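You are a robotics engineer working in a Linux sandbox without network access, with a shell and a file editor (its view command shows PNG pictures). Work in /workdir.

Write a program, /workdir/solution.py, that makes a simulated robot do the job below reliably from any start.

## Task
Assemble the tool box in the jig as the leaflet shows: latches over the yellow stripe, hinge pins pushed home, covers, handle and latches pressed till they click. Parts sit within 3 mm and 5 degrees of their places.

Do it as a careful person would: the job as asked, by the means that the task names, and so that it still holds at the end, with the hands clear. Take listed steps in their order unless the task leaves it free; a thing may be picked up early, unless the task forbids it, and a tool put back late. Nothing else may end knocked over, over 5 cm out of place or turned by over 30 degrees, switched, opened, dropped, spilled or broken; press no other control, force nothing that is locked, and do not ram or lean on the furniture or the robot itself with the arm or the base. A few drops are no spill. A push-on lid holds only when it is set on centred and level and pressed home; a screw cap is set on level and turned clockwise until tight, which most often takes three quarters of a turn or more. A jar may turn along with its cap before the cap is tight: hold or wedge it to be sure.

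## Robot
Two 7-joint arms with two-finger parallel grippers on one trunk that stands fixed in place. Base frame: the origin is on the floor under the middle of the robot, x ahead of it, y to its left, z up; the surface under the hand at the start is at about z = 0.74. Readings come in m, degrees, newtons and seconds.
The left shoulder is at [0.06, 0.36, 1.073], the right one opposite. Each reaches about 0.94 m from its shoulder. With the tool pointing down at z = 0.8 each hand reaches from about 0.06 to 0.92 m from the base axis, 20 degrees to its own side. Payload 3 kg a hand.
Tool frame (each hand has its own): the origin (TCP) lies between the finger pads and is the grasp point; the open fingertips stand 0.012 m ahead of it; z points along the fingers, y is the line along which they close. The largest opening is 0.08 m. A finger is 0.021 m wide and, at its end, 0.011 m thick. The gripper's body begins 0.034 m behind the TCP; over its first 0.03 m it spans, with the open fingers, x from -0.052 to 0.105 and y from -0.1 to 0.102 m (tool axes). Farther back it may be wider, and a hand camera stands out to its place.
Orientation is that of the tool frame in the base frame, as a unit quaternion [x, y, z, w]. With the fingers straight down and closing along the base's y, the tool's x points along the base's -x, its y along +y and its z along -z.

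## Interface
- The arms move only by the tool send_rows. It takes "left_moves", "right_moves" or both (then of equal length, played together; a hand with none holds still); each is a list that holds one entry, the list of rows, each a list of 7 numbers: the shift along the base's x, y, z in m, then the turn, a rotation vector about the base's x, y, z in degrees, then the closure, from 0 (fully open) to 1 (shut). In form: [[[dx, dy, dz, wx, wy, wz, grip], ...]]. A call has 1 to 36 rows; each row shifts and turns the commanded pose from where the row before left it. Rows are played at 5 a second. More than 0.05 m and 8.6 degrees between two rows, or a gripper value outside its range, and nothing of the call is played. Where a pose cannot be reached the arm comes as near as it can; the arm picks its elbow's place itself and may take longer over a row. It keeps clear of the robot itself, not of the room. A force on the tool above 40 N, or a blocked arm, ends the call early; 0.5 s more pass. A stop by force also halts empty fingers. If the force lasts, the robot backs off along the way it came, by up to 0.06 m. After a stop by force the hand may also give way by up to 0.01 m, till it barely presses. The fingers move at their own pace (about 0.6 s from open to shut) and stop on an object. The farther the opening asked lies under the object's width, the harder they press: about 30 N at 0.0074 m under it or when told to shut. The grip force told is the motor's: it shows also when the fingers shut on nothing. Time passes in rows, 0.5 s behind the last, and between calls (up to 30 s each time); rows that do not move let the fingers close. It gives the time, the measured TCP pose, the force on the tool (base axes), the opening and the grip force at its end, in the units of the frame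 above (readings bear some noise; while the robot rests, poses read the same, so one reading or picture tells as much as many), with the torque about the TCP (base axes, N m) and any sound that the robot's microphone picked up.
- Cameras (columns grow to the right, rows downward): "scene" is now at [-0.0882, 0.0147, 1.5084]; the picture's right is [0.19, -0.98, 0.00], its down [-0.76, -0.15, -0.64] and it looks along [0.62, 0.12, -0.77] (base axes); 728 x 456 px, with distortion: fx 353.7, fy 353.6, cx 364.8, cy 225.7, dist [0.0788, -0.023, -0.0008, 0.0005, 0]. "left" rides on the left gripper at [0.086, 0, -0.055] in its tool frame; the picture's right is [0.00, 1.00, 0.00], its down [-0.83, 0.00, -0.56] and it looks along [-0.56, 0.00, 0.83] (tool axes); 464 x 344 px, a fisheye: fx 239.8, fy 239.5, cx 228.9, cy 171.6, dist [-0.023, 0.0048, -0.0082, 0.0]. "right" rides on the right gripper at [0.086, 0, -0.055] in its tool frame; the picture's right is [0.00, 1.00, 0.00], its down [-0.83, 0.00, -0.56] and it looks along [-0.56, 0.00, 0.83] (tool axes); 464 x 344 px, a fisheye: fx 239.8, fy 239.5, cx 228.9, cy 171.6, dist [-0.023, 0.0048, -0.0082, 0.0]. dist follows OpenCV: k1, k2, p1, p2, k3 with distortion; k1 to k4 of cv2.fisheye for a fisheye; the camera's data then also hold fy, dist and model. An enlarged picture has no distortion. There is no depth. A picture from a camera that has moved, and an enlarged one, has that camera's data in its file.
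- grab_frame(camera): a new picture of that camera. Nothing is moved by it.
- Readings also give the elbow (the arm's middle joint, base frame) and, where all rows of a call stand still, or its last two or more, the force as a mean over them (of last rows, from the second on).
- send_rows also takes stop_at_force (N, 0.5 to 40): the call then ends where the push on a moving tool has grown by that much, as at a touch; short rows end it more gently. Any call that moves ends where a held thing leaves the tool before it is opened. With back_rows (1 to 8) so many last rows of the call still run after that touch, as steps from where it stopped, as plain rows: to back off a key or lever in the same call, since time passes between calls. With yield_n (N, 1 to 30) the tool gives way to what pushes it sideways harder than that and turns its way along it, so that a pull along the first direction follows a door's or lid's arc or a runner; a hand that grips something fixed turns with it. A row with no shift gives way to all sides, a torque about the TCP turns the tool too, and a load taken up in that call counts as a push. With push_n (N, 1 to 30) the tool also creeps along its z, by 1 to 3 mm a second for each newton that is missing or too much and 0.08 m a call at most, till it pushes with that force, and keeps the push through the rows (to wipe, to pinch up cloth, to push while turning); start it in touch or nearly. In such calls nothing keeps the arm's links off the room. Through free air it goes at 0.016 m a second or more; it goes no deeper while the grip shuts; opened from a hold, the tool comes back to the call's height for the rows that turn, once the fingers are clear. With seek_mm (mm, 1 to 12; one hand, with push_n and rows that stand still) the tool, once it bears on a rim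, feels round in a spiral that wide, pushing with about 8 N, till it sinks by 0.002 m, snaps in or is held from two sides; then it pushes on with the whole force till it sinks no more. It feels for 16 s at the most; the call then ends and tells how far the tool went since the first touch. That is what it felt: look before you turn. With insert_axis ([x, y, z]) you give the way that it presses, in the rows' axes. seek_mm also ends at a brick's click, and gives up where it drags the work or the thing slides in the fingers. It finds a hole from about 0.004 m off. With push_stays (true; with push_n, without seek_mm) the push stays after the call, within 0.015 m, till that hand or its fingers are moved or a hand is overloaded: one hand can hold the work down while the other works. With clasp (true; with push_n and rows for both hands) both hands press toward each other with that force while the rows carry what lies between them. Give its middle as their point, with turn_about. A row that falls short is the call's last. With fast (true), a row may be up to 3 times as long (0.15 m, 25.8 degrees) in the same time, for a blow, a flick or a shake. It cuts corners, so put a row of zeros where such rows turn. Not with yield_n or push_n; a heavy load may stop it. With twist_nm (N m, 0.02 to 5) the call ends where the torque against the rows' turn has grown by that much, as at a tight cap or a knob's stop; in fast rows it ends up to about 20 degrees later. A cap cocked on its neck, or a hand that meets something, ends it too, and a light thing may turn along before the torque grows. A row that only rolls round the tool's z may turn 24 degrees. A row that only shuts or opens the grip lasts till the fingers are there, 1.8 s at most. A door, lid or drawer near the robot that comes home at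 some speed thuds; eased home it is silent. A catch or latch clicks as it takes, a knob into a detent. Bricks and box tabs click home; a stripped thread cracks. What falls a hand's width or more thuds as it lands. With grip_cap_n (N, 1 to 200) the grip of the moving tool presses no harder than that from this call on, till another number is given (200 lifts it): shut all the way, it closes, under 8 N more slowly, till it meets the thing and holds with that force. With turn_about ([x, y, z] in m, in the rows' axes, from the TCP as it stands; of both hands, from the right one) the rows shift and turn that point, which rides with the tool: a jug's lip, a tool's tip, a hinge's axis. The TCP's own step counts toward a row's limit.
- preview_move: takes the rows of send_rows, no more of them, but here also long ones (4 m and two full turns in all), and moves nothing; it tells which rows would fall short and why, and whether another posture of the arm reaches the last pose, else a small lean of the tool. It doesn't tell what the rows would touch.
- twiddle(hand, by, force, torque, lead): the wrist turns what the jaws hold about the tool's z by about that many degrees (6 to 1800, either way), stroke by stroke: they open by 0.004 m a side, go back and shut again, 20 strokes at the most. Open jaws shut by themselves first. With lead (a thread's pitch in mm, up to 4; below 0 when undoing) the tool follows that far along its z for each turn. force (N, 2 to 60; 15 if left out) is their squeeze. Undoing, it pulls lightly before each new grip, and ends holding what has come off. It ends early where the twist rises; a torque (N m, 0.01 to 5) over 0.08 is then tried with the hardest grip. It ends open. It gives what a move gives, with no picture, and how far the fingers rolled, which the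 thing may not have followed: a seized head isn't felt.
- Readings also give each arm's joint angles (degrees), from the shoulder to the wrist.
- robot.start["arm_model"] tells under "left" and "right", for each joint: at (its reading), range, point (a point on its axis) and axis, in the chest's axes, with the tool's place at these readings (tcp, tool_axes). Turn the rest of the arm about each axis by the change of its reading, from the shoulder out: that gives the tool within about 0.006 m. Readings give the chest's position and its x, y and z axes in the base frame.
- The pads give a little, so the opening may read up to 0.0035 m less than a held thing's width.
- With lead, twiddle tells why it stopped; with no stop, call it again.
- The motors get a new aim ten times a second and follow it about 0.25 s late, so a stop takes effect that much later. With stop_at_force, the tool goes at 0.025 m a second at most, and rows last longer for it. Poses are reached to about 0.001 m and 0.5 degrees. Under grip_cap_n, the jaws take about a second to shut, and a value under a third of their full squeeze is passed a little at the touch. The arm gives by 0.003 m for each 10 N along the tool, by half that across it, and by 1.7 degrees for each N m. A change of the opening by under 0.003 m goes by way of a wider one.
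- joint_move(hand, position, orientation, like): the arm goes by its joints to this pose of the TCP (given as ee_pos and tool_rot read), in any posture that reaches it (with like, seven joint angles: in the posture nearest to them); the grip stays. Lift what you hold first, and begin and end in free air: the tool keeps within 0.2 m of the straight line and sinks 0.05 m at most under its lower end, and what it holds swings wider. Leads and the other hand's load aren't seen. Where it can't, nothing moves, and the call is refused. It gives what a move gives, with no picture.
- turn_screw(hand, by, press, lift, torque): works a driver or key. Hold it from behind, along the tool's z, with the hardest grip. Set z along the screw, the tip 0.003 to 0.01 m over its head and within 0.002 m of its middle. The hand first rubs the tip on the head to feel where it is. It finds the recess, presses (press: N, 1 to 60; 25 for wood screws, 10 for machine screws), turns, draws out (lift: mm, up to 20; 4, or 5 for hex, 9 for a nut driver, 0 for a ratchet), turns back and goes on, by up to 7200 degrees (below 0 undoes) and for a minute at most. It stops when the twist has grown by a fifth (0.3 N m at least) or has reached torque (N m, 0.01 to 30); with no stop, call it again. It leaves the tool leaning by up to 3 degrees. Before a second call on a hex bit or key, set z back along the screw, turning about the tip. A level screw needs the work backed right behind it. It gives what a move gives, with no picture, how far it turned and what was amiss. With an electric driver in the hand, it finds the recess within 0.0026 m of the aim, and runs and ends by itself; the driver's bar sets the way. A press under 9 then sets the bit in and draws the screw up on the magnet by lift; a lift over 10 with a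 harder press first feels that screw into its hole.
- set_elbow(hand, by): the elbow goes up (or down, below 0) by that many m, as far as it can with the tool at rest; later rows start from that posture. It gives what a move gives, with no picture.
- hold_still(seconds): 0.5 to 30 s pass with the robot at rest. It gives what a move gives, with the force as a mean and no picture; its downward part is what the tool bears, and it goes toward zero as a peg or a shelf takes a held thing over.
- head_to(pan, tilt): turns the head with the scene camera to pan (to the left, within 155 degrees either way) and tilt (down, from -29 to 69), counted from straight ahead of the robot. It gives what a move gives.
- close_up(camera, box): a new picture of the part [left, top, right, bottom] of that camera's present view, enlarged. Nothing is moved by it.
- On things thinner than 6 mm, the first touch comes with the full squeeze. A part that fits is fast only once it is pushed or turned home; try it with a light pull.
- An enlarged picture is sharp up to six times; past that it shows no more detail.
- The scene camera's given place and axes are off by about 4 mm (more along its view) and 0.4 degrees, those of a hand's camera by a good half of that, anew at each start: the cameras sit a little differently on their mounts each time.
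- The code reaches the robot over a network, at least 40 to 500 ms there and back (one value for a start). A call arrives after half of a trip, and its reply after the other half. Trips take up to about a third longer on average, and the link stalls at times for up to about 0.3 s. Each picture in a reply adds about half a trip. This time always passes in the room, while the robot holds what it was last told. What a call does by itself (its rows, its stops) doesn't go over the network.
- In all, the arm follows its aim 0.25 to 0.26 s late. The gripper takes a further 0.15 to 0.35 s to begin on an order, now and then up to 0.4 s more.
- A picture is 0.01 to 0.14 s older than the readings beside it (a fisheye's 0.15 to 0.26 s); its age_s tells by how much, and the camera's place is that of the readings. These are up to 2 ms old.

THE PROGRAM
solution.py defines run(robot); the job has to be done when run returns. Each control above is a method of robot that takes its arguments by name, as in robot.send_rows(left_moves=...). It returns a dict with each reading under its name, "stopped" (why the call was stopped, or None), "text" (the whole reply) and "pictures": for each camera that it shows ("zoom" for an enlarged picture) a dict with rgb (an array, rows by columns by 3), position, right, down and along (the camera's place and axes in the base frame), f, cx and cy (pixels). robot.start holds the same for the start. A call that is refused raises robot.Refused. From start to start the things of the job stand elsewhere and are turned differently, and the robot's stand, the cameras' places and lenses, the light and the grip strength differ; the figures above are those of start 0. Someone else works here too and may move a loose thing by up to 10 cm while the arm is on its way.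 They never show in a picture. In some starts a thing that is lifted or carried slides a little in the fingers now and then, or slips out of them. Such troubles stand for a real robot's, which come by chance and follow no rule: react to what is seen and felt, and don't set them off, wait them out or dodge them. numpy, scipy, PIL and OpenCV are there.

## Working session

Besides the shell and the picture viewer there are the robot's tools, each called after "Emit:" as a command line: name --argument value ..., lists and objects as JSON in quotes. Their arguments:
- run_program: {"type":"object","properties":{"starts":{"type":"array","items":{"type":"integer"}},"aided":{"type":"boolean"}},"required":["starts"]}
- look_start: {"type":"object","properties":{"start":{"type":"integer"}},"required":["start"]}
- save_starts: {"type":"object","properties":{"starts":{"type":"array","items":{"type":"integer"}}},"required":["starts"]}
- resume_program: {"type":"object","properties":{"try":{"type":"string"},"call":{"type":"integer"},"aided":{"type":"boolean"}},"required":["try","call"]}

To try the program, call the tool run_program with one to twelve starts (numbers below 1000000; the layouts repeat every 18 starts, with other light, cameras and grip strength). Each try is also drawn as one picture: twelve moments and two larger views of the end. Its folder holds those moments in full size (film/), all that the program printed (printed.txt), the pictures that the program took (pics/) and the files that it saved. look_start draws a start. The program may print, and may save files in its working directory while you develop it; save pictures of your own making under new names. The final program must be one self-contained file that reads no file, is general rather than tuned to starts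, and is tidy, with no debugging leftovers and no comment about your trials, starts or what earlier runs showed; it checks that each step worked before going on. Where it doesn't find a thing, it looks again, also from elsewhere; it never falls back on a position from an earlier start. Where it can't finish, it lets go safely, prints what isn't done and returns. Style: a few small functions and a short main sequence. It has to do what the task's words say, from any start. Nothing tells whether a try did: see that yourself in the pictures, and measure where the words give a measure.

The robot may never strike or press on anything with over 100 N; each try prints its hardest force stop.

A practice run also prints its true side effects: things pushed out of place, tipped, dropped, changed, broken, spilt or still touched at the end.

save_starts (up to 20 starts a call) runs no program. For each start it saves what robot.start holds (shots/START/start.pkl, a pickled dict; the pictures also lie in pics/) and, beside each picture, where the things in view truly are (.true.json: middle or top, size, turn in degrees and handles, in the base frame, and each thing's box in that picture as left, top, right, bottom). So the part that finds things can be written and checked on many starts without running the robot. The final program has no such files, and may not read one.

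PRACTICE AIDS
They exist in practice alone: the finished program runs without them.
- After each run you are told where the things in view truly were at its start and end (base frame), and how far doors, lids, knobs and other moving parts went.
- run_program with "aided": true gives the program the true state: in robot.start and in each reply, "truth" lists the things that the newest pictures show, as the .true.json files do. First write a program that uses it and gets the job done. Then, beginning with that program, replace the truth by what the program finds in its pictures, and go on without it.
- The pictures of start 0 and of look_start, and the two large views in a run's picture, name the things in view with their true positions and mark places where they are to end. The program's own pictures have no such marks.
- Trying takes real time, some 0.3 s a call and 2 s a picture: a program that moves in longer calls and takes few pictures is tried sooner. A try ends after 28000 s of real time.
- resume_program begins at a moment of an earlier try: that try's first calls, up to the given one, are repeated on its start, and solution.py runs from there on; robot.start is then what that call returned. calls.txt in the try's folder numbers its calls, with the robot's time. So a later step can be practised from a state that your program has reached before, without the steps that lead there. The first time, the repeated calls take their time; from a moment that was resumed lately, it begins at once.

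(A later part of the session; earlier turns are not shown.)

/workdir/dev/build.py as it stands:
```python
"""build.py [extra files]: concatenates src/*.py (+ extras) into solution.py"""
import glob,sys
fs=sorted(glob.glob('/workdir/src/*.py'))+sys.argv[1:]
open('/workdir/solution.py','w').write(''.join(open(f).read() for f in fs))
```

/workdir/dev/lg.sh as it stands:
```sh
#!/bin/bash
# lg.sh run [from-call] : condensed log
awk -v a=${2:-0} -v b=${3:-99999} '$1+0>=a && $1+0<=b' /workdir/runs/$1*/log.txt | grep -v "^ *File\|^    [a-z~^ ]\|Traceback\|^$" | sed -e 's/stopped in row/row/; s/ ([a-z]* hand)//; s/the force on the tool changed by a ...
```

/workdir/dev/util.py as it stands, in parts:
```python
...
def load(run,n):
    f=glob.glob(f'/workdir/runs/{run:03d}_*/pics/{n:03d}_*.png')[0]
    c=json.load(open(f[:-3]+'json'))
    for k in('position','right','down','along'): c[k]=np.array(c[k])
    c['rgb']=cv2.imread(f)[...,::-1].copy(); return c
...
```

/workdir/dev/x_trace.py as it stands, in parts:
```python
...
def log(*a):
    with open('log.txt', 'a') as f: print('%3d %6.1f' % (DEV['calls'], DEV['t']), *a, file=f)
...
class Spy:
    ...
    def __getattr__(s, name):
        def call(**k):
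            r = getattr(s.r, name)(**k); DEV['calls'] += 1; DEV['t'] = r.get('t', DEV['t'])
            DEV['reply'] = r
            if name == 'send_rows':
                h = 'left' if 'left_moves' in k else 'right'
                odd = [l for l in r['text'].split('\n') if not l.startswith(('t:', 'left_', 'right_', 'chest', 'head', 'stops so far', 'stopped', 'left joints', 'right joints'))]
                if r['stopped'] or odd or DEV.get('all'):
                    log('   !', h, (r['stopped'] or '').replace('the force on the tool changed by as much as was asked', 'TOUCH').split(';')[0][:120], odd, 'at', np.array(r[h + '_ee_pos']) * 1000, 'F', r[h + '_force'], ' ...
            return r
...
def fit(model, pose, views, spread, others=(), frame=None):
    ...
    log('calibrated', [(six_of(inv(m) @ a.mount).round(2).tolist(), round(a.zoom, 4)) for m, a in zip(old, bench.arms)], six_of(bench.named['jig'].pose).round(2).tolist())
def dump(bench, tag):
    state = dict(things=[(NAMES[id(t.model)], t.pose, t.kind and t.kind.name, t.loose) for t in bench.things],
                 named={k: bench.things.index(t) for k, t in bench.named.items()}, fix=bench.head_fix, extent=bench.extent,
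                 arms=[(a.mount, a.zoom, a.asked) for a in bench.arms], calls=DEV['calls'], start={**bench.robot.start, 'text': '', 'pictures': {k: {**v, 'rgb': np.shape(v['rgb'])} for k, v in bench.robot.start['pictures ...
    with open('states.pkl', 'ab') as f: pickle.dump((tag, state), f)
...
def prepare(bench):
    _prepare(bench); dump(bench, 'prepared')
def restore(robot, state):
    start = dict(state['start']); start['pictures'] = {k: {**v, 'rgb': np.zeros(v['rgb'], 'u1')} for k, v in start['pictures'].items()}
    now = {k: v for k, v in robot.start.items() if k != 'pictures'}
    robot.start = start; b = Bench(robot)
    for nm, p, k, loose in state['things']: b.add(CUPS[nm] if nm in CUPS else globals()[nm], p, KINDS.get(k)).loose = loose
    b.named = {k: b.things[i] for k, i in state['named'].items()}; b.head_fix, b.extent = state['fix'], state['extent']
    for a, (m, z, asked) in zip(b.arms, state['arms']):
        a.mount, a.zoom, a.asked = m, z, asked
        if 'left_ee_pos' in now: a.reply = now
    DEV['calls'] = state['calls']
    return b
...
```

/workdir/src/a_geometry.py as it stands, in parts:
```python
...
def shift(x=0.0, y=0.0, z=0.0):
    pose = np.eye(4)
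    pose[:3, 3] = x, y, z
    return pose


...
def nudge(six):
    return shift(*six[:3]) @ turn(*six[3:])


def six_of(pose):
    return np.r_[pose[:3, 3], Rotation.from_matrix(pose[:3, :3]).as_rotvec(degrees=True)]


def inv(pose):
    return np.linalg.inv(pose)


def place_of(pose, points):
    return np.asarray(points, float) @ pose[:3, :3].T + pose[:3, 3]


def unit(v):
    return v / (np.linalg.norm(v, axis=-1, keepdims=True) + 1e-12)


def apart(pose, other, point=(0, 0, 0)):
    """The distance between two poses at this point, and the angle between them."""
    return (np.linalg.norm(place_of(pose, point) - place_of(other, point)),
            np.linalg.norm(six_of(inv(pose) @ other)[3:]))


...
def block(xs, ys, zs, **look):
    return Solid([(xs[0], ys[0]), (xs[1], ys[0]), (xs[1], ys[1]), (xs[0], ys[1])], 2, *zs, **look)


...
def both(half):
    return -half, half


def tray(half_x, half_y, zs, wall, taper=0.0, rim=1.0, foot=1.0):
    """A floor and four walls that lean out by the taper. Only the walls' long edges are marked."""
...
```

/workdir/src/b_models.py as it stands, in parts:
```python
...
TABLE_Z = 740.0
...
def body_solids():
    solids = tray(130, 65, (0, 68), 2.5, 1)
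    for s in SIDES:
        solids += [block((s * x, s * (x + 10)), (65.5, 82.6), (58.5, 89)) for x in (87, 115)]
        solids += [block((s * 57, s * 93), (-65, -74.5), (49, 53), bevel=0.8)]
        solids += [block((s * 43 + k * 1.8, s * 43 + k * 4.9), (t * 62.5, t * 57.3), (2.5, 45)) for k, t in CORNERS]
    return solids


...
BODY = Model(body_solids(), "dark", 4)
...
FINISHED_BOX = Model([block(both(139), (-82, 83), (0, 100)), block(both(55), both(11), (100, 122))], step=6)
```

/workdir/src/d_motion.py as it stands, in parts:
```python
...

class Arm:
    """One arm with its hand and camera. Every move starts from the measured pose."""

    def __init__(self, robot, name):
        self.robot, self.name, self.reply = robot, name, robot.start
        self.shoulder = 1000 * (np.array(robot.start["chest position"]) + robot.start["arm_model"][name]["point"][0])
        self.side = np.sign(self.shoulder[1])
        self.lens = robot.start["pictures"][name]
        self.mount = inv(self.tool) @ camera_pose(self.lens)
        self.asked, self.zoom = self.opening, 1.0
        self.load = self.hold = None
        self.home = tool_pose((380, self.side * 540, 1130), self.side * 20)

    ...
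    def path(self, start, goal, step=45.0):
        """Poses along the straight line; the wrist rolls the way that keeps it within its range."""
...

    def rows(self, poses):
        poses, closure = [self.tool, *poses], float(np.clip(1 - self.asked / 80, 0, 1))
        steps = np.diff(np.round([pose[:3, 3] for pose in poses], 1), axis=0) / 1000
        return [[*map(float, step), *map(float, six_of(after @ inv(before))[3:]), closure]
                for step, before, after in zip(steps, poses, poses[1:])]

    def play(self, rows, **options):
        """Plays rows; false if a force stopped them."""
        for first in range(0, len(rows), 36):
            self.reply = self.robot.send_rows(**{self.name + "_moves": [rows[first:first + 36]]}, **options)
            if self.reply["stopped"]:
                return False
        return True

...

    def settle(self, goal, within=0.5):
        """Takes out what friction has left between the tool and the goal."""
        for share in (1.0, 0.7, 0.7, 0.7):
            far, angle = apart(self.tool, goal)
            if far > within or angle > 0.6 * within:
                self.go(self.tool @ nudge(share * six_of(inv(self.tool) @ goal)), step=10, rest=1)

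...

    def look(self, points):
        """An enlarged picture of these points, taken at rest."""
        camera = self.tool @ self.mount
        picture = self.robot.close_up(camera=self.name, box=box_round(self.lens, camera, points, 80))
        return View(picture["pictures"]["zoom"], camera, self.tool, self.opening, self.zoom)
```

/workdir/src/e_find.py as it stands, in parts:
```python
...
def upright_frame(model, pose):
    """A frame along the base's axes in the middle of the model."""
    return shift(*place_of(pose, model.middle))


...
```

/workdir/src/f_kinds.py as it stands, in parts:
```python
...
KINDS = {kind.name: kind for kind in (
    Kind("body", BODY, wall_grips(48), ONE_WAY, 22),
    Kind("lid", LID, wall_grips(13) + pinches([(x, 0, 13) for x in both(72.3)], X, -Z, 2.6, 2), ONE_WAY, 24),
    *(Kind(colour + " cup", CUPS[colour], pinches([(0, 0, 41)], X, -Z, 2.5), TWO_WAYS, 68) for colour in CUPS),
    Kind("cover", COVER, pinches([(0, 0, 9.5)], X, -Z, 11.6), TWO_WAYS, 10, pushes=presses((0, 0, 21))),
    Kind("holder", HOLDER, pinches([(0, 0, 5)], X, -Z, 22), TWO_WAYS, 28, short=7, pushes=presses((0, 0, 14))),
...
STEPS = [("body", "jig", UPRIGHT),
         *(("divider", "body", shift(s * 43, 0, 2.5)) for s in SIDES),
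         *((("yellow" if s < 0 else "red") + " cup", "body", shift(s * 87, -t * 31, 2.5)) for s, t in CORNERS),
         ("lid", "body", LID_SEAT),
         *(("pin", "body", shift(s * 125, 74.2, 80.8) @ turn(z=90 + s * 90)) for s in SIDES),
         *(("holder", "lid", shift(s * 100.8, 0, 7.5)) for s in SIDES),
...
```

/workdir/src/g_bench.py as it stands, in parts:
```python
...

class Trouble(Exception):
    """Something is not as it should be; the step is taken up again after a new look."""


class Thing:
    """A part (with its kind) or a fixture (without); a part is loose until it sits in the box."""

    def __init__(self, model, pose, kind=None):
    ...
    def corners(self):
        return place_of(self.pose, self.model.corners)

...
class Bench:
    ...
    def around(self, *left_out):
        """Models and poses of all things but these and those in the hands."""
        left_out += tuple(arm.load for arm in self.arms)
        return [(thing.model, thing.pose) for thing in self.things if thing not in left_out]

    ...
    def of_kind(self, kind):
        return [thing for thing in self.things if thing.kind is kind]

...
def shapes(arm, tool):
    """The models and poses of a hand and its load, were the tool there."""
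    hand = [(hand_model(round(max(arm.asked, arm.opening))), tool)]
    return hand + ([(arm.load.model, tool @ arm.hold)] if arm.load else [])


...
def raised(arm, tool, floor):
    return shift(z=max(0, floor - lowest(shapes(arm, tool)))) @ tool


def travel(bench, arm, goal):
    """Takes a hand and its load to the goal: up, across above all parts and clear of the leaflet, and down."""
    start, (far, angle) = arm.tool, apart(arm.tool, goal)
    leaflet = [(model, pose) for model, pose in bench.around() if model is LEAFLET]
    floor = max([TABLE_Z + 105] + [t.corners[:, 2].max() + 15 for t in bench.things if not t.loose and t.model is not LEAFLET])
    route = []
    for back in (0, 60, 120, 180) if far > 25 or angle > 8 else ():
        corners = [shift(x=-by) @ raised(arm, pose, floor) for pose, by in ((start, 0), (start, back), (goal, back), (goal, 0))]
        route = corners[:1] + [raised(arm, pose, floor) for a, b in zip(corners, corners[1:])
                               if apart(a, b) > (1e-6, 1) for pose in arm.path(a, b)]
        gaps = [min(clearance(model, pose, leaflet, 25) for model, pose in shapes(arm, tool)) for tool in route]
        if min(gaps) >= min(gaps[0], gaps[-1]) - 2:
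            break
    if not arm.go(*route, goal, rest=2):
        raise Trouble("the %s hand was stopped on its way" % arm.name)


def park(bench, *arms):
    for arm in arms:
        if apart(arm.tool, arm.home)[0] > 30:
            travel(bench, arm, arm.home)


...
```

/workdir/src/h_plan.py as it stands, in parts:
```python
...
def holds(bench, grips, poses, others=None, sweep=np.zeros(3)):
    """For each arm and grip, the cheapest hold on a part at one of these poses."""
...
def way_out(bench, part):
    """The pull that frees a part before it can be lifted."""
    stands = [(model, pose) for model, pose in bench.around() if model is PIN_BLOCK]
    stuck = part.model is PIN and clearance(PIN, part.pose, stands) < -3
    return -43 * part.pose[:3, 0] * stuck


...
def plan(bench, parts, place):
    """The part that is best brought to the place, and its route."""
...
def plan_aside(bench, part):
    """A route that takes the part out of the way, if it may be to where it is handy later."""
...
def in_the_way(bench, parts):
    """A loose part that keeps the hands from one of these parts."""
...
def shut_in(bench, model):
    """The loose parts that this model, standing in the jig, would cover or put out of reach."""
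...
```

```bash
cd /workdir
python - <<'EOF'
import re
p='/workdir/src/d_motion.py'; s=open(p).read()
s=s.replace('''class Arm:
    """One arm with its hand and camera. Every move starts from the measured pose."""
''','''class Trouble(Exception):
    """Something is not as it should be; the step is taken up again after a new look."""


class Arm:
    """One arm with its hand and camera: aim is the commanded pose, load the part held and hold its pose in the tool."""
''')
s=s.replace('''        self.asked, self.zoom = self.opening, 1.0
''','''        self.aim, self.asked, self.zoom = self.tool, self.opening, 1.0
''')
a=s.index('    def rows(self, poses):'); b=s.index('    def look(self, points):')
s=s[:a]+'''    def play(self, poses, **options):
        """Sends the rows that lead through these poses; false if a force stopped them."""
        poses, closure = np.array([self.aim, *poses]), float(np.clip(1 - self.asked / 80, 0, 1))
        steps = np.diff(np.round(poses[:, :3, 3], 1), axis=0) / 1000
        rows = [[*map(float, step), *map(float, six_of(after @ inv(before))[3:]), closure]
                for step, before, after in zip(steps, poses, poses[1:])]
        self.reply, self.aim = self.robot.send_rows(**{self.name + "_moves": [rows]}, **options), poses[-1]
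        if self.reply["stopped"] or apart(self.aim, self.tool)[0] > 12:
            way, nearest = unit(poses[-1, :3, 3] - poses[0, :3, 3]), min(poses, key=lambda pose: sum(apart(pose, self.tool)))
            along = shift(*way * (way @ (self.tool - nearest)[:3, 3])) @ nearest
            self.aim = along if max(apart(along, self.tool)) < 2 else self.tool
        if self.load and self.opening < 0.8:
            raise Trouble("the %s has slipped out of the fingers" % self.load.kind.name)
        return not self.reply["stopped"]

    def go(self, *goals, step=45.0, rest=0, **options):
        """Goes through the goals, then rests for so many rows; false if it was stopped."""
        poses = [self.aim]
        for goal in goals:
            poses += self.path(poses[-1], goal, step)
        poses = poses[1:] + rest * poses[-1:]
        return all(self.play(poses[first:first + 36], **options) for first in range(0, len(poses), 36))

    def settle(self, goal, within=1.0):
        """Goes slowly to the goal, and takes out what friction and the load leave between it and the tool."""
        for _ in range(4):
            self.go(goal, step=5)
            error = six_of(inv(self.aim) @ self.tool)
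            self.aim = self.aim @ nudge(0.35 * error)
            if np.abs(error).max() < within:
                break

    def grip(self, opening):
        self.asked = opening
        self.play([self.aim])

'''+s[b:]
open(p,'w').write(s)
p='/workdir/src/g_bench.py'; s=open(p).read()
s=s.replace('''class Trouble(Exception):
    """Something is not as it should be; the step is taken up again after a new look."""


''','')
s=s.replace("start, (far, angle) = arm.tool, apart(arm.tool, goal)","start, (far, angle) = arm.aim, apart(arm.aim, goal)")
open(p,'w').write(s)
p='/workdir/src/f_kinds.py'; s=open(p).read()
s=s.replace('shift(s * 43, 0, 2.5)','shift(s * 43, 0, 4)').replace('shift(s * 87, -t * 31, 2.5)','shift(s * 87, -t * 31, 4)')
open(p,'w').write(s)
p='/workdir/src/b_models.py'; s=open(p).read()
s=s.replace("solids = tray(130, 65, (0, 68), 2.5, 1)","solids = tray(130, 65, (0, 68), 2.5, 1) + [block(both(126), both(61), (0, 4), marked=False)]").replace("(t * 62.5, t * 57.3), (2.5, 45)","(t * 62.5, t * 57.3), (4, 45)")
open(p,'w').write(s)
EOF
cat > src/i_work.py <<'EOF'


# ---------------------------------------------------------------- taking, passing and fitting parts

SEEN = 0.4


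def inspect(bench, arm, part):
    """Fits a loose part, and the things beside it, in a picture from the hand above it."""
    view = arm.look(np.vstack([part.corners, arm.tool[:3, 3] * (1, 1, 0) + (0, 0, TABLE_Z) + 35 * np.array([X, -X, Y, -Y])]))
    others = bench.around(part)
    found = fit(part.model, part.pose, [view], (3, 3, 0.3, 0.2, 0.2, 4), others, upright_frame(part.model, part.pose))
    if found.outline < SEEN:
        raise Trouble("the %s is not where it was" % part.kind.name)
    part.pose = found.pose


def hover_over(arm, part, tool):
    return shift(z=max(TABLE_Z + 72, part.corners[:, 2].max() + 25) - place_of(tool, 12 * Z)[2]) @ tool


def close_on(arm, part, grip):
    """Shuts the fingers, which centres the part between them."""
    error = six_of(inv(arm.tool) @ part.pose @ grip.tool) * (1, 0, 1, 0, 1, 0)
    arm.grip(0)
    if arm.opening < 1 or abs(arm.opening + 0.5 - grip.width) > 3:
        raise Trouble("the fingers did not close on the %s" % part.kind.name)
    arm.load, arm.hold = part, nudge(error) @ inv(grip.tool)


def pick(bench, part, hold):
    """Takes the part that lies under the hand, and lifts it."""
    arm, tool, pull = hold.arm, hold.pose @ hold.grip.tool, way_out(bench, part)
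    arm.settle(shift(z=-17) @ hover_over(arm, part, tool), 1.5)
    if not arm.go(tool, step=5, stop_at_force=7) and arm.tool[2, 3] > tool[2, 3] + 2:
        raise Trouble("the fingers met something beside the %s" % part.kind.name)
    if apart(arm.tool, tool)[0] > 1.5:
        arm.settle(tool)
    part.pose = hold.pose
    close_on(arm, part, hold.grip)
    freed = shift(*pull) @ arm.aim
    if not arm.go(freed, shift(z=10) @ freed, step=6):
        raise Trouble("the %s did not come up" % part.kind.name)


def check_load(bench, arm, view):
    """Fits the part between the fingers, where it may have slid."""
    part = arm.load
    for spread in ((1.5, 0.4, 1.5, 1.5, 2, 0.7), (6, 0.4, 6, 3, 9, 1.5)):
        found = fit(part.model, arm.tool @ arm.hold, [view], spread, bench.around(), arm.tool)
        if found.outline > SEEN:
            arm.hold = inv(arm.tool) @ found.pose
            return
    raise Trouble("the %s is not between the fingers as it was" % part.kind.name)


def let_go(bench, arm, width, away=Z):
    """Opens the fingers a little and draws the hand away."""
    part, arm.load = arm.load, None
    part.pose = arm.tool @ arm.hold
    arm.grip(width + 7)
    arm.go(shift(*15 * away) @ arm.aim, step=6)


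def set_down(bench, hold):
    """Lays the part in the hand on the table."""
    arm, part = hold.arm, hold.arm.load
    travel(bench, arm, raised(arm, hold.pose @ inv(arm.hold), TABLE_Z + 30))
    check_load(bench, arm, arm.look(place_of(arm.tool @ arm.hold, part.model.corners)))
    arm.go(shift(z=-2) @ hold.pose @ inv(arm.hold), step=4, stop_at_force=4)
    let_go(bench, arm, hold.grip.width)
    part.pose = hold.pose


def hand_over(bench, giver, width, way):
    """Passes the part to the other hand."""
    part, taker, grip = giver.load, way.put.arm, way.put.grip
    travel(bench, giver, way.meeting @ inv(giver.hold))
    check_load(bench, giver, giver.look(place_of(giver.tool @ giver.hold, part.model.corners)))
    part.pose, taker.asked = giver.tool @ giver.hold, grip.width + 12
    travel(bench, taker, part.pose @ grip.tool @ shift(z=-130))
    taker.go(part.pose @ grip.tool @ shift(z=-35), step=25, rest=2)
    found = fit(part.model, part.pose, [taker.look(part.corners)], (1.5, 1.5, 1.5, 1, 1, 1), shapes(giver, giver.tool)[:1])
    if found.outline > SEEN:
        part.pose = found.pose
    taker.settle(part.pose @ grip.tool @ shift(z=-20))
    if not taker.go(part.pose @ grip.tool, step=5, stop_at_force=5):
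        raise Trouble("the hands met in passing the %s" % part.kind.name)
    close_on(taker, part, grip)
    let_go(bench, giver, width + 4, -giver.tool[:3, 2])
    giver.go(giver.aim @ shift(z=-110))
    park(bench, giver)


def insert(bench, hold, parent, slot):
    """Lines the part in the hand up with its place and slides it in."""
    arm, part = hold.arm, hold.arm.load
    kind, twin = part.kind, inv(parent.pose @ slot @ shift(*-part.kind.short * part.kind.way)) @ hold.pose
    twin = min(kind.twins, key=lambda other: apart(other, twin)[1])

    def tool_at(before):
        return parent.pose @ slot @ shift(*-before * kind.way) @ twin @ inv(arm.hold)

    travel(bench, arm, shift(z=25 if kind.way[2] == 0 else 0) @ tool_at(kind.lead + 12))
    for attempt in range(3):
        arm.go(tool_at(kind.lead + 8), step=8, rest=2, stop_at_force=10)
        view = arm.look(np.vstack([place_of(pose, part.model.corners) for pose in (arm.tool @ arm.hold, parent.pose @ slot)]))
        check_load(bench, arm, view)
        found = fit(parent.model, parent.pose, [view], (0.5, 0.5, 0.1, 0.05, 0.05, 0.2), bench.around(parent) + shapes(arm, arm.tool)[1:])
        if parent.kind and found.outline + found.inner > SEEN:
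            parent.pose = found.pose
        arm.settle(tool_at(kind.lead + 3))
        arm.go(tool_at(kind.short - 3 * (not kind.short)), step=4, stop_at_force=10)
        left = (inv(parent.pose @ slot) @ arm.tool @ arm.hold)[:3, 3] @ -kind.way - kind.short
        if left < (kind.lead - kind.short) / 2 if kind.pushes else left < 3:
            let_go(bench, arm, hold.grip.width)
            return
    raise Trouble("the %s does not go in" % kind.name)


def push_home(bench, part, place):
    """Presses the part in with shut fingers."""
    kind, back = part.kind, -place[:3, :3] @ part.kind.way
    options = holds(bench, kind.pushes, [place @ twin for twin in kind.twins], bench.around(part)).values()
    hold = min(options, key=lambda hold: hold.cost + sum(apart(hold.arm.tool, hold.pose @ hold.grip.tool)) / 20)
    arm, tool, out = hold.arm, hold.pose @ hold.grip.tool, (part.pose - place)[:3, 3] @ back
    before = shift(*(out + 6) * back) @ tool
    arm.go(shift(z=max(0, 12 + before[2, 3] - arm.aim[2, 3])) @ arm.aim)
    park(bench, bench.other(arm))
    arm.asked = 0
    travel(bench, arm, shift(z=12) @ before)
    arm.grip(0)
    arm.settle(before)
    arm.go(shift(*-14 * back) @ tool, step=3, stop_at_force=25)
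    part.pose = shift(*((arm.tool - tool)[:3, 3] @ back) * back) @ place
    arm.go(shift(*6 * back) @ arm.aim, step=6)


def verify(bench, arm, part, place):
    """Looks whether the part sits in its place."""
    arm.go(shift(z=45) @ arm.aim, rest=2)
    found = fit(part.model, part.pose, [arm.look(part.corners)], (1.5, 1.5, 1.5, 1, 1, 1), bench.around(part))
    if found.outline + found.inner > SEEN:
        part.pose = found.pose
    twin = min(part.kind.twins, key=lambda twin: apart(part.pose, place @ twin)[1])
    off = six_of(inv(place @ twin) @ part.pose)
    if np.abs(off).max() > 4:
        raise Trouble("the %s does not sit in its place" % part.kind.name)
    part.pose = place @ twin @ nudge(off * (0.3, 0.3, 0, 0, 0, 0.3))


def take(bench, choose):
    """Plans, looks at the chosen part from close by, plans anew if it lies otherwise, and takes it."""
    seen = None
    for _ in range(4):
        route, part = choose()
        if route.cost == np.inf:
            return route, part
        arm, tool = route.pick.arm, route.pick.pose @ route.pick.grip.tool
        if seen is part and apart(arm.tool, hover_over(arm, part, tool)) < (15, 0) and apart(arm.tool, tool)[1] < 15:
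            break
        park(bench, bench.other(arm))
        arm.asked = route.pick.grip.width + 12
        travel(bench, arm, hover_over(arm, part, tool))
        inspect(bench, arm, part)
        seen = part
    pick(bench, part, route.pick)
    return route, part


def set_aside(bench, part):
    route, _ = take(bench, lambda: plan_aside(bench, part))
    if route.cost == np.inf:
        raise Trouble("the %s cannot be moved" % part.kind.name)
    set_down(bench, route.way.put)


def assemble(bench, kind, parent, slot):
    """Brings a part of this kind to its place, by way of the table or the other hand if need be."""
    parts = [part for part in bench.of_kind(kind) if part.loose]
    for _ in range(5):
        route, part = take(bench, lambda: plan(bench, parts, parent.pose @ slot))
        if route.cost == np.inf:
            other = in_the_way(bench, parts)
            if other is None:
                raise Trouble("no %s can be gripped" % kind.name)
            set_aside(bench, other)
            continue
        if route.way.meeting is not None:
            hand_over(bench, route.pick.arm, route.pick.grip.width, route.way)
        if route.stopover:
            set_down(bench, route.way.put)
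            continue
        insert(bench, route.way.put, parent, slot)
        arm = route.way.put.arm
        if kind.pushes:
            push_home(bench, part, parent.pose @ slot)
        verify(bench, min(bench.arms, key=lambda arm: np.linalg.norm(arm.tool[:3, 3] - part.middle)), part, parent.pose @ slot)
        part.loose = False
        bench.named[kind.name] = part
        return
    raise Trouble("the %s could not be brought to its place" % kind.name)
EOF
cat > dev/x_explore.py <<'EOF'

SKIP = {0: ('divider', 'yellow cup', 'red cup'), 1: ('divider', 'yellow cup', 'red cup')}
def _run(robot):
    bench = Bench(robot)
    prepare(bench)
    skip = ('divider', 'yellow cup', 'red cup') if abs(bench.named['jig'].pose[0, 3] - 615) < 20 else ()
    for name, parent, slot in STEPS:
        if name in skip: continue
        try:
            for part in shut_in(bench, BODY if name == "body" else FINISHED_BOX) if name in ("body", "lid") else ():
                set_aside(bench, part)
            assemble(bench, KINDS[name], bench.named[parent], slot)
        except Trouble as e:
            log('TROUBLE', e); print(name, e)
            for arm in bench.arms:
                part, arm.load = arm.load, None
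                if part:
                    part.pose, part.loose = bench.named[parent].pose @ slot, False
                    arm.grip(arm.opening + 7)
                arm.go(shift(z=50) @ arm.aim, step=10)
            for part in bench.of_kind(KINDS[name]):
                if apart(part.pose, bench.named[parent].pose @ slot)[0] < 15:
                    part.loose = False; bench.named[name] = part
    park(bench, *bench.arms)
EOF
sed -i 's/def settle(self, goal, within=0.5):/def settle(self, goal, within=1.0):/' dev/x_trace.py
python - <<'EOF'
p='/workdir/dev/x_trace.py'; s=open(p).read()
s=s.replace("'left joints', 'right joints'))]","'left joints', 'right joints'))]")
s=s.replace("""def dump(bench, tag):""","""_verify = verify
def verify(bench, arm, part, place):
    log('   before verify', six_of(inv(place) @ part.pose)); _verify(bench, arm, part, place)
def dump(bench, tag):""")
s=s.replace("arms=[(a.mount, a.zoom, a.asked) for a in bench.arms]","arms=[(a.mount, a.zoom, a.asked, a.aim) for a in bench.arms]").replace("for a, (m, z, asked) in zip(b.arms, state['arms']):\n        a.mount, a.zoom, a.asked = m, z, asked","for a, (m, z, asked, aim) in zip(b.arms, state['arms']):\n        a.mount, a.zoom, a.asked, a.aim = m, z, asked, aim")
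open(p,'w').write(s)
EOF
python dev/build.py dev/x_trace.py dev/x_explore.py && python -c "import solution"
```

```text
(no output)
```

Emit:
run_program --starts '[4,7,5,3]'

```text
start 4: the program ran to its end; ended at 521 s after 265 calls; force stops 1, the hardest at 40 N; side effects: tb latch0 is still touched; picture: runs/016_start4/film.png
truly, at the start (base frame, m): tool box body middle [0.656, 0.296, 0.784], turned 87.0 degrees; small box lid middle [0.66, -0.399, 0.756], turned -102.0 degrees; divider middle [0.438, 0.137, 0.772], turned -90.0 degrees; divider middle [0.438, 0.093, 0.772], turned -90.0 degrees; parts cup middle [0.391, 0.477, 0.769], turned -88.0 degrees; parts cup middle [0.388, 0.213, 0.769], turned -92.0 degrees; parts cup middle [0.521, 0.364, 0.769], turned -82.0 degrees; parts cup middle [0.51, 0.222, 0.769], turned -74.0 degrees; hinge pin middle [0.425, 0.032, 0.765], turned -90.0 degrees; bit holder middle [0.357, -0.261, 0.747], turned -160.0 degrees; hinge pin middle [0.425, -0.012, 0.765], turned -90.0 degrees; bit holder middle [0.368, -0.022, 0.747], turned 158.0 degrees; compartment cover middle [0.454, -0.358, 0.75], turned -93.0 degrees; clip latch middle [0.437, -0.106, 0.75], turned -9.0 degrees; compartment cover middle [0.503, -0.517, 0.75], turned 174.0 degrees; clip latch middle [0.331, -0.153, 0.747], turned -150.0 degrees
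truly, at the end (base frame, m): tool box body middle [0.619, -0.05, 0.796], turned -90.0 degrees; small box lid middle [0.618, -0.049, 0.832], turned -90.0 degrees; divider middle [0.438, 0.137, 0.772], turned -90.0 degrees; divider middle [0.438, 0.093, 0.772], turned -90.0 degrees; parts cup middle [0.391, 0.477, 0.769], turned -88.0 degrees; parts cup middle [0.671, -0.304, 0.769], turned -90.0 degrees; parts cup middle [0.521, 0.364, 0.769], turned -82.0 degrees; parts cup middle [0.51, 0.222, 0.769], turned -74.0 degrees; hinge pin middle [0.425, 0.032, 0.765], turned -90.0 degrees; bit holder middle [0.616, -0.149, 0.833], turned 90.0 degrees; hinge pin middle [0.392, -0.019, 0.744], turned -38.0 degrees; bit holder middle [0.616, 0.051, 0.833], turned -90.0 degrees; compartment cover middle [0.616, 0.051, 0.854], turned -90.0 degrees; clip latch middle [0.462, 0.074, 0.91], turned -60.0 degrees; compartment cover middle [0.616, -0.15, 0.854], turned -90.0 degrees; clip latch middle [0.331, -0.153, 0.747], turned -150.0 degrees
pin the fingers met something beside the pin
pin the pin has slipped out of the fingers
EXC 264 Refused('row 1 steps farther than a row can; nothing moved')

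start 7: the program ran to its end; ended at 586 s after 256 calls; force stops 0; side effects: tb latch0 is still touched; picture: runs/016_start7/film.png
truly, at the start (base frame, m): tool box body middle [0.668, 0.456, 0.784], turned -79.0 degrees; small box lid middle [0.69, -0.343, 0.756], turned 169.0 degrees; divider middle [0.438, 0.237, 0.772], turned -90.0 degrees; divider middle [0.438, 0.193, 0.772], turned -90.0 degrees; parts cup middle [0.444, 0.452, 0.769], turned 171.0 degrees; parts cup middle [0.405, 0.323, 0.769], turned -109.0 degrees; parts cup middle [0.442, 0.589, 0.769], turned 38.0 degrees; parts cup middle [0.506, 0.31, 0.769], turned -98.0 degrees; hinge pin middle [0.425, 0.132, 0.765], turned -90.0 degrees; bit holder middle [0.531, -0.16, 0.747], turned -80.0 degrees; hinge pin middle [0.425, 0.088, 0.765], turned -90.0 degrees; bit holder middle [0.417, -0.192, 0.747], turned 84.0 degrees; compartment cover middle [0.439, -0.286, 0.75], turned -86.0 degrees; clip latch middle [0.683, -0.181, 0.747], turned -30.0 degrees; compartment cover middle [0.421, -0.426, 0.75], turned 142.0 degrees; clip latch middle [0.373, -0.011, 0.75], turned 165.0 degrees
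truly, at the end (base frame, m): tool box body middle [0.62, 0.051, 0.796], turned -90.0 degrees; small box lid middle [0.619, 0.051, 0.832], turned -90.0 degrees; divider middle [0.438, 0.237, 0.772], turned -90.0 degrees; divider middle [0.439, 0.193, 0.772], turned -90.0 degrees; parts cup middle [0.444, 0.452, 0.769], turned 171.0 degrees; parts cup middle [0.405, 0.323, 0.769], turned -109.0 degrees; parts cup middle [0.442, 0.589, 0.769], turned 38.0 degrees; parts cup middle [0.506, 0.31, 0.769], turned -98.0 degrees; hinge pin middle [0.425, 0.132, 0.765], turned -90.0 degrees; bit holder middle [0.616, -0.05, 0.833], turned 90.0 degrees; hinge pin middle [0.69, 0.163, 0.832], turned -179.0 degrees; bit holder middle [0.616, 0.151, 0.833], turned 90.0 degrees; compartment cover middle [0.616, 0.151, 0.854], turned 90.0 degrees; clip latch middle [0.464, -0.079, 0.907], turned -131.0 degrees; compartment cover middle [0.616, -0.049, 0.854], turned 90.0 degrees; clip latch middle [0.373, -0.011, 0.75], turned 165.0 degrees
pin the fingers met something beside the pin
handle the handle does not sit in its place
EXC 255 Refused('row 1 steps farther than a row can; nothing moved')

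start 5: the program ran to its end; ended at 365 s after 187 calls; force stops 0; side effects: none; picture: runs/016_start5/film.png
truly, at the start (base frame, m): tool box body middle [0.76, 0.347, 0.784], turned 169.0 degrees; small box lid middle [0.705, -0.356, 0.756], turned 92.0 degrees; divider middle [0.488, 0.187, 0.772], turned -90.0 degrees; divider middle [0.488, 0.143, 0.772], turned -90.0 degrees; parts cup middle [0.538, 0.534, 0.769], turned -101.0 degrees; parts cup middle [0.445, 0.302, 0.769], turned -104.0 degrees; parts cup middle [0.54, 0.423, 0.769], turned -92.0 degrees; parts cup middle [0.567, 0.291, 0.769], turned -89.0 degrees; hinge pin middle [0.475, 0.082, 0.765], turned -90.0 degrees; bit holder middle [0.522, -0.201, 0.747], turned -86.0 degrees; hinge pin middle [0.475, 0.038, 0.765], turned -90.0 degrees; bit holder middle [0.491, -0.254, 0.747], turned -90.0 degrees; compartment cover middle [0.485, -0.342, 0.75], turned -81.0 degrees; clip latch middle [0.53, 0.029, 0.747], turned 3.0 degrees; compartment cover middle [0.53, -0.5, 0.75], turned -35.0 degrees; clip latch middle [0.41, -0.22, 0.747], turned -5.0 degrees
truly, at the end (base frame, m): tool box body middle [0.669, -0.001, 0.796], turned -90.0 degrees; small box lid middle [0.705, -0.356, 0.756], turned 92.0 degrees; divider middle [0.665, 0.042, 0.784], turned -90.0 degrees; divider middle [0.665, -0.043, 0.784], turned -90.0 degrees; parts cup middle [0.597, 0.564, 0.769], turned -101.0 degrees; parts cup middle [0.445, 0.302, 0.769], turned -104.0 degrees; parts cup middle [0.675, -0.083, 0.793], turned 69.0 degrees; parts cup middle [0.667, 0.0, 0.793], turned 104.0 degrees; hinge pin middle [0.475, 0.082, 0.765], turned -90.0 degrees; bit holder middle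 [0.522, -0.201, 0.747], turned -86.0 degrees; hinge pin middle [0.74, 0.11, 0.832], turned 180.0 degrees; bit holder middle [0.491, -0.254, 0.747], turned -90.0 degrees; compartment cover middle [0.485, -0.342, 0.75], turned -81.0 degrees; clip latch middle [0.53, 0.029, 0.747], turned 3.0 degrees; compartment cover middle [0.53, -0.5, 0.75], turned -35.0 degrees; clip latch middle [0.41, -0.22, 0.747], turned -5.0 degrees
yellow cup the yellow cup is not where it was
yellow cup the yellow cup is not where it was
red cup the red cup does not go in
red cup the red cup does not go in
lid the fingers did not close on the handle
pin the fingers met something beside the pin
EXC 187 KeyError('lid')

start 3: the program ran to its end; ended at 111 s after 30 calls; force stops 0; side effects: none; picture: runs/016_start3/film.png
truly, at the start (base frame, m): tool box body middle [0.747, 0.329, 0.784], turned -88.0 degrees; small box lid middle [0.927, -0.348, 0.756], turned 137.0 degrees; divider middle [0.538, 0.187, 0.772], turned -90.0 degrees; divider middle [0.538, 0.143, 0.772], turned -90.0 degrees; parts cup middle [0.493, 0.503, 0.769], turned -119.0 degrees; parts cup middle [0.498, 0.264, 0.769], turned 16.0 degrees; parts cup middle [0.594, 0.446, 0.769], turned 2.0 degrees; parts cup middle [0.612, 0.3, 0.769], turned -99.0 degrees; hinge pin middle [0.525, 0.082, 0.765], turned -90.0 degrees; bit holder middle [0.598, 0.057, 0.747], turned -2.0 degrees; hinge pin middle [0.525, 0.038, 0.765], turned -90.0 degrees; bit holder middle [0.623, -0.217, 0.747], turned 28.0 degrees; compartment cover middle [0.582, -0.345, 0.75], turned -89.0 degrees; clip latch middle [0.578, -0.05, 0.747], turned -123.0 degrees; compartment cover middle [0.542, -0.526, 0.75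], turned -11.0 degrees; clip latch middle [0.573, -0.133, 0.747], turned 90.0 degrees
truly, at the end (base frame, m): tool box body middle [0.747, 0.329, 0.784], turned -88.0 degrees; small box lid middle [0.927, -0.348, 0.756], turned 137.0 degrees; divider middle [0.538, 0.187, 0.772], turned -90.0 degrees; divider middle [0.538, 0.143, 0.772], turned -90.0 degrees; parts cup middle [0.493, 0.503, 0.769], turned -119.0 degrees; parts cup middle [0.498, 0.264, 0.769], turned 16.0 degrees; parts cup middle [0.594, 0.446, 0.769], turned 2.0 degrees; parts cup middle [0.612, 0.3, 0.769], turned -99.0 degrees; hinge pin middle [0.525, 0.082, 0.765], turned -90.0 degrees; bit holder middle [0.598, 0.057, 0.747], turned -2.0 degrees; hinge pin middle [0.525, 0.038, 0.765], turned -90.0 degrees; bit holder middle [0.623, -0.217, 0.747], turned 28.0 degrees; compartment cover middle [0.582, -0.345, 0.75], turned -89.0 degrees; clip latch middle [0.578, -0.05, 0.747], turned -123.0 degrees; compartment cover middle [0.542, -0.526, 0.75], turned -11.0 degrees; clip latch middle [0.573, -0.133, 0.747], turned 90.0 degrees
body the fingers met something beside the holder
EXC 30 KeyError('body')
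```

```bash
cd /workdir && W=200 dev/lg.sh 016_start7 24 | grep -v "fit JIG"
```

```text
 24 60.6 calibrated [([-0.68, -2.08, -2.37, -0.02, 0.37, -0.13], np.float64(1.0008)), ([-0.22, 3.06, -1.96, -0.1, 0.32, 0.02], np.float64(1.0008))] [615.14, 49.75, 751.99, -0.01, -0.05, -89.97]
 24 60.6 === assemble body [0 0 0] real 113
 26 95.6 fit BODY pic 26 d [-1.4 -0.3 -0.2 -0.4 -0.1 0.4] q 0.73 0.60 mid [667.4 455.2 784.3] yaw -78.4
 26 95.6 pick BODY@[667 455 784] Hold(left c2.7 w2 at [726 467 800] spin -78 lean [-0 -0] post [590 40 -43])
 29 103.8 closed 2.7 of 2.5 F [-0.3 0.6 0.2]
 30 105.3 insert Hold(left c0.0 w2 at [679 50 812] spin -89 lean [-0 -0] post [606 44 -18]) JIG@[615 50 761] [0 0 0 0 0 0]
 33 111.2 fit BODY pic 33 d [-0.5 0.3 0.1 0.2 0.1 -0.1] q 0.92 0.61 mid [619.2 51 826.9] yaw -90.1
 36 117.4 let go [0.4 0.3 0.5 -0.3 -0.2 -0.1] F [-0.2 2.1 4.1]
 38 120.9 before verify [0.4 0.3 0.5 -0.3 -0.2 -0.1]
 40 122.6 fit BODY pic 40 d [-0.2 -0.3 0 -0.1 0.3 -0] q 0.93 0.68 mid [619.4 49.8 797] yaw -90.1
 40 122.6 set_aside HANDLE@[464 -43 764]
 42 128.3 fit HANDLE pic 42 d [-0 -2 0 -0 0.1 0.1] q 0.66 0.22 mid [463.6 -45 764.5] yaw 103.3
 42 128.3 pick HANDLE@[464 -45 765] Hold(left c4.6 w21 at [464 -45 790] spin -76 lean [-0 0] post [490 27 13])
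 46 135.6 closed 20.9 of 21.2 F [-0.2 -0.4 0]
 47 137.2 set_down Hold(left c1.0 w21 at [768 387 790] spin -89 lean [-0 -0] post [625 44 -47])
 49 142.1 fit HANDLE pic 49 d [1.5 0.2 -0.1 -0.5 0.4 0.1] q 0.71 0.33 mid [769.2 388.7 793.1] yaw -89.9
 50 145.6 ! left row 9: TOUCH [] at [767.7 384 790.1] F [0.3, 0.9, 0.4] w 20.9
 50 145.6 let go [-336.8 153.1 -11.7 0.2 0.2 0] F [0.3 0.9 0.4]
 52 148.8 === assemble lid [0 0 64.6] real 188
 55 160.2 fit LID pic 55 d [1 -0.4 -0.4 0.2 -0.1 -0] q 0.92 0.72 mid [690.3 -342.9 755.6] yaw 169.3
 55 160.2 pick LID@[690 -343 756] Hold(right c2.7 w2 at [705 -279 767] spin -10 lean [2 12] post [612 53 -59])
 60 170.8 closed 2.8 of 2.5 F [0.5 0.2 0.6]
 61 172.2 insert Hold(right c0.2 w2 at [552 52 843] spin 89 lean [-12 -0] post [584 53 -4]) BODY@[619 50 796] [0 0 65 0 0 0]
 64 178.9 fit LID pic 64 d [-0 -0.5 -0.8 -0.7 -0.3 -0.1] q 0.82 0.48 mid [617.7 50.3 864.9] yaw -90.0
 64 178.9 fit BODY pic 64 d [0 -0 -0 0 -0 0] q 0.00 0.00 mid [619.1 49.8 796.5] yaw -90.0
 66 184.4 let go [-0.6 0.3 64.8 0 0.1 0] F [-1.1 -1.7 3.4]
 68 188.0 before verify [-0.6 0.3 0.2 0 0.1 0]
 70 189.7 fit LID pic 70 d [0 0.1 -0.9 -0.5 -0 0] q 0.91 0.61 mid [617.8 50.3 831.9] yaw -89.9
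 70 189.7 === assemble pin [-125 74.2 80.8] real 234
 73 202.7 fit PIN pic 73 d [-0.5 0.3 0 0 0 -0.4] q 0.75 0.50 mid [425.4 88 765.8] yaw -0.3
 73 202.7 pick PIN@[425 88 766] Hold(left c6.5 w11 at [402 87 772] spin 0 lean [10 -0] post [387 23 102])
 75 210.0 ! left row 8: TOUCH [] at [402.1 86.6 773.4] F [-0.2, -0.2, -0.3] w 23.3
 80 216.1 closed 9.4 of 11 F [-2.1 -2.2 7.9]
 81 219.0 insert Hold(left c4.4 w11 at [690 191 839] spin -90 lean [-0 10] post [601 56 -32]) BODY@[619 50 796] [-125 74 81 0 0 0]
 84 226.1 fit PIN pic 84 d [0 0 -0.4 -0 -0.6 0.3] q 0.86 0.60 mid [689.3 213.1 830.9] yaw -90.1
 84 226.1 fit BODY pic 84 d [0.1 0.2 0 -0 0 -0.2] q 0.69 0.43 mid [619.4 49.8 796.5] yaw -90.2
 88 233.7 let go [-133.4 75.2 80.3 -9.9 0.2 -0.2] F [-1.2 1.6 -1.7]
 90 236.8 push_home PIN@[690 169 832] [690 175 833 -0 -0 -90]
 98 249.0 before verify [1.1 0 0 0 -0 -0]
100 250.7 fit PIN pic 100 d [-2 -0.9 -0.7 0 -0.2 -0] q 0.87 0.71 mid [689 161.5 832] yaw -90.2
100 250.7 === assemble pin [125 74.2 80.8] real 293
103 262.8 fit PIN pic 103 d [-0.7 -0.1 0 0 0 -0.1] q 0.75 0.36 mid [425.1 131.6 765.8] yaw -0.1
103 262.8 pick PIN@[425 132 766] Hold(right c4.7 w11 at [402 132 772] spin 0 lean [0 0] post [519 29 -100])
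106 269.9 ! right row 8: TOUCH [] at [402.7 132.9 775.6] F [-0.3, 0.0, 1.3] w 23.1
106 269.9 TROUBLE the fingers met something beside the pin
108 274.2 === assemble holder [-100.8 0 7.5] real 312
111 286.0 fit HOLDER pic 111 d [-0.3 0.4 0 0 0 0.2] q 0.95 0.64 mid [417.3 -192.1 747] yaw 84.3
111 286.0 pick HOLDER@[417 -192 747] Hold(left c0.2 w22 at [420 -192 759] spin -5 lean [1 12] post [609 48 86])
116 295.8 closed 20.5 of 22 F [0.1 -0.4 -0.2]
117 297.4 insert Hold(left c4.7 w22 at [618 151 850] spin 0 lean [-0 12] post [550 53 61]) LID@[618 50 833] [-101 0 8 0 0 0]
120 302.9 fit HOLDER pic 120 d [-0.4 0.3 -0.1 -0.2 1.1 -0.2] q 0.93 0.55 mid [615.2 149.5 869.1] yaw -89.9
120 302.9 fit LID pic 120 d [0.1 -0.4 -0 -0 -0 0.1] q 0.67 0.44 mid [617.1 49.9 832.6] yaw -89.9
122 308.0 let go [-100.6 -1 79 0.1 0.2 -0] F [0.4 0.3 0.4]
124 311.0 push_home HOLDER@[614 150 838] [615 151 824 -0 -0 -90]
130 320.6 ! left row 10: TOUCH [] at [618.1 149.8 853.8] F [0.2, 0.6, 3.9] w 0.0
131 321.7 before verify [-0 0 1.9 -0 0 -0]
133 323.5 fit HOLDER pic 133 d [1.1 2.8 0.6 -0.1 0.1 0] q 0.93 0.00 mid [617.3 149.5 833.5] yaw -89.8
133 323.5 === assemble holder [100.8 0 7.5] real 357
135 332.0 fit HOLDER pic 135 d [-0.8 -0.4 -0.2 0 -0.1 0] q 0.95 0.64 mid [531 -160.7 746.8] yaw 100.4
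135 332.0 pick HOLDER@[531 -161 747] Hold(left c1.2 w22 at [529 -161 759] spin -169 lean [2 -12] post [606 33 -60])
138 339.1 closed 20.9 of 22 F [-0.6 0.8 0.6]
139 340.7 insert Hold(left c4.9 w22 at [618 -51 850] spin 0 lean [-0 12] post [641 63 76]) LID@[617 50 833] [101 0 8 0 0 0]
142 349.4 fit HOLDER pic 142 d [-0.1 0.3 -0.7 -0.5 1.7 -0] q 0.93 0.64 mid [615 -50.5 867.7] yaw -89.7
142 349.4 fit LID pic 142 d [0.2 -0.3 -0 -0 -0 -0.1] q 0.81 0.28 mid [616.9 49.7 832.6] yaw -89.9
144 354.5 let go [100.3 -1 78.6 -0 0.1 -0.2] F [0.1 0.6 -0.2]
146 357.6 push_home HOLDER@[614 -50 838] [615 -51 824 -0 -0 -90]
152 367.3 ! left row 9: TOUCH [] at [618.8 -51.7 853.8] F [-0.1, 0.0, 2.1] w 0.0
153 368.5 before verify [-0 0 1.7 0 -0 0]
155 370.2 fit HOLDER pic 155 d [0.1 3.7 0.4 0.1 0 -0.1] q 0.93 0.00 mid [618.3 -51.1 833.3] yaw -90.0
155 370.2 === assemble cover [-100.6 0 27] real 396
157 378.9 fit COVER pic 157 d [-0.8 -0.1 -0.1 -0 0.1 -0] q 0.90 0.73 mid [438.6 -286.4 750.4] yaw 94.1
157 378.9 pick COVER@[439 -286 750] Hold(left c1.2 w12 at [436 -287 763] spin -175 lean [1 -12] post [654 42 -58])
161 387.3 closed 10.7 of 11.6 F [0.3 0 0.2]
162 388.8 insert Hold(left c0.3 w12 at [617 150 867] spin 0 lean [-0 12] post [549 55 61]) LID@[617 50 833] [-101 0 27 0 0 0]
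165 397.8 fit COVER pic 165 d [-0.4 0.1 -0.4 -0 0.7 -0.4] q 0.94 0.87 mid [614.8 150.6 872.3] yaw -89.8
165 397.8 fit LID pic 165 d [1.1 1.2 0 -0 0 -0.1] q 0.82 0.71 mid [618 48.6 832.6] yaw -90.1
167 402.4 ! left ['heard: snap'] at [618.4 148.9 866.2] F [-0.5, 0.2, 6.2] w 10.7
167 402.4 let go [-99.3 0.4 90.9 -0.4 0.3 -0.3] F [-0.5 0.2 6.2]
169 405.8 push_home COVER@[616 149 853] [616 149 844 -0 -0 -90]
175 415.1 ! left row 7: TOUCH [] at [619.4 149.3 877.9] F [-0.3, 0.8, 3.1] w 0.0
176 416.2 before verify [-0 0 -0.6 -0 -0 0]
178 417.9 fit COVER pic 178 d [-0 0.3 0.2 -0.2 -0.4 -0.4] q 0.96 0.93 mid [616.1 149.2 853.7] yaw -90.5
178 417.9 === assemble cover [100.6 0 27] real 437
181 427.3 fit COVER pic 181 d [-0.5 0.6 -0.3 -0 0 -0] q 0.96 0.74 mid [421.3 -426.1 750.2] yaw 142.0
181 427.3 pick COVER@[421 -426 750] Hold(right c1.9 w12 at [424 -422 764] spin 52 lean [-19 15] post [359 33 -24])
187 437.4 closed 10.9 of 11.6 F [0.4 0.1 0.3]
188 438.9 insert Hold(right c0.9 w12 at [620 -52 868] spin 0 lean [-0 24] post [633 76 -66]) LID@[618 49 833] [101 0 27 0 0 0]
191 444.8 fit COVER pic 191 d [0.4 -0.1 0.1 0.6 0.4 -0.2] q 0.91 0.88 mid [614.7 -53.6 870.4] yaw 90.4
191 444.8 fit LID pic 191 d [-0.4 -0.1 0 0 -0 0] q 0.43 0.78 mid [617.9 49 832.6] yaw -90.0
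193 449.1 ! right ['heard: snap'] at [622.2 -51.6 868] F [-1.2, -2.2, 7.4] w 10.9
193 449.1 let go [101.4 1.1 90.7 0.3 0.5 179.8] F [-1.2 -2.2 7.4]
195 452.6 push_home COVER@[616 -52 853] [616 -52 844 -0 -0 -90]
200 460.4 ! right row 7: TOUCH [] at [621.4 -51.4 879.4] F [-0.1, 0.2, 2.9] w 0.2
201 461.7 before verify [-0 0 -0.5 -0 -0 0]
203 463.4 fit COVER pic 203 d [-2.1 0.6 -0.4 0 0.7 0.2] q 0.93 0.76 mid [616.1 -49.5 853.2] yaw -89.9
203 463.4 === assemble handle [0 0 7.5] real 482
206 474.8 fit HANDLE pic 206 d [-0.7 -0 0.1 -0.1 -0.1 -0.2] q 0.69 0.28 mid [767.7 387.2 764.4] yaw -90.1
206 474.8 pick HANDLE@[768 387 764] Hold(left c0.0 w21 at [768 387 784] spin -90 lean [-0 -0] post [625 43 -47])
210 482.4 closed 21.5 of 21.2 F [0 0.4 0.8]
211 483.9 insert Hold(left c0.1 w21 at [616 49 868] spin -90 lean [-0 -0] post [549 42 -16]) LID@[618 49 833] [0 0 8 0 0 0]
214 489.4 fit HANDLE pic 214 d [-0.3 0 -1.8 0.3 -2.2 0.1] q 0.68 0.33 mid [616.8 49 871.8] yaw 89.7
214 489.4 fit LID pic 214 d [-1 0.8 -0.1 0 0 0] q 0.48 0.48 mid [618.7 50 832.5] yaw -90.0
218 496.6 ! left row 6: TOUCH [] at [616.5 50.8 871.1] F [-0.3, 0.7, 1.4] w 21.5
218 496.6 let go [0.5 1.3 77.3 -0.8 0.3 180] F [-0.3 0.7 1.4]
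220 499.6 push_home HANDLE@[616 50 854] [616 50 824 -0 -0 -90]
226 508.9 ! left row 8: TOUCH ['heard: snap'] at [616.7 50.2 888.1] F [0.2, 0.4, 2.0] w 0.1
227 510.0 before verify [0 -0 3.1 0 -0 0]
229 511.8 fit HANDLE pic 229 d [-1 0.2 2.6 -0.4 0.4 0.3] q 0.72 0.22 mid [616.6 50.9 854.2] yaw -89.7
229 511.8 TROUBLE the handle does not sit in its place
231 516.7 === assemble latch [-75.2 -79.7 46.7] real 536
234 528.8 fit LATCH pic 234 d [-0.2 0.3 -0.1 -0.1 0.1 -0.2] q 0.96 0.94 mid [682.9 -181 746.7] yaw -30.0
234 528.8 pick LATCH@[683 -181 747] Hold(right c1.0 w40 at [682 -182 753] spin 59 lean [-0 0] post [571 33 -1])
240 541.4 closed 39.4 of 40 F [-0.9 0.1 0.3]
241 542.8 set_down Hold(right c0.5 w40 at [748 -202 753] spin -59 lean [-0 -0] post [628 41 -118])
243 549.4 fit LATCH pic 243 d [0.4 -0.2 -0.2 -0 0.1 -0.3] q 0.96 0.93 mid [747.9 -202.6 777.1] yaw -149.6
244 553.3 ! right row 9: TOUCH [] at [748.9 -202.1 753] F [0.9, -0.6, 0.3] w 39.4
244 553.3 let go [226.6 118.6 -12.3 80.8 -46.3 -46.5] F [0.9 -0.6 0.3]
248 565.1 fit LATCH pic 248 d [-0.4 0.3 0.2 0.2 0.1 0.3] q 0.94 0.93 mid [748.2 -202.5 747.2] yaw -149.6
248 565.1 pick LATCH@[748 -203 747] Hold(right c0.5 w40 at [749 -204 756] spin 120 lean [11 6] post [643 50 75])
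251 574.2 closed 39.4 of 40 F [0.5 0.2 0.3]
252 575.7 hand_over right 40 Way(Hold(left c3.4 w4 at [539 123 866] spin -90 lean [12 -0] post [469 42 -4]) meet [440 -60 910 30 -81 -106])
254 579.4 fit LATCH pic 254 d [-0.1 -0.2 0.1 -0.3 0 0] q 0.92 0.74 mid [464.3 -78.9 907] yaw -130.4
255 585.3 ! left ['left hand out of reach, approached as far as the arm can: row 12 (row 12: joint 2, 4 at its end (1 is at the shoulder); short by 0.008 m and 2.0 degrees)'] at [361.2 289.6 1060.3] F
255 585.3 play(poses[first:first + 36], **options) for first in range(0, len(poses), 36))
255 585.3 END real 612
```

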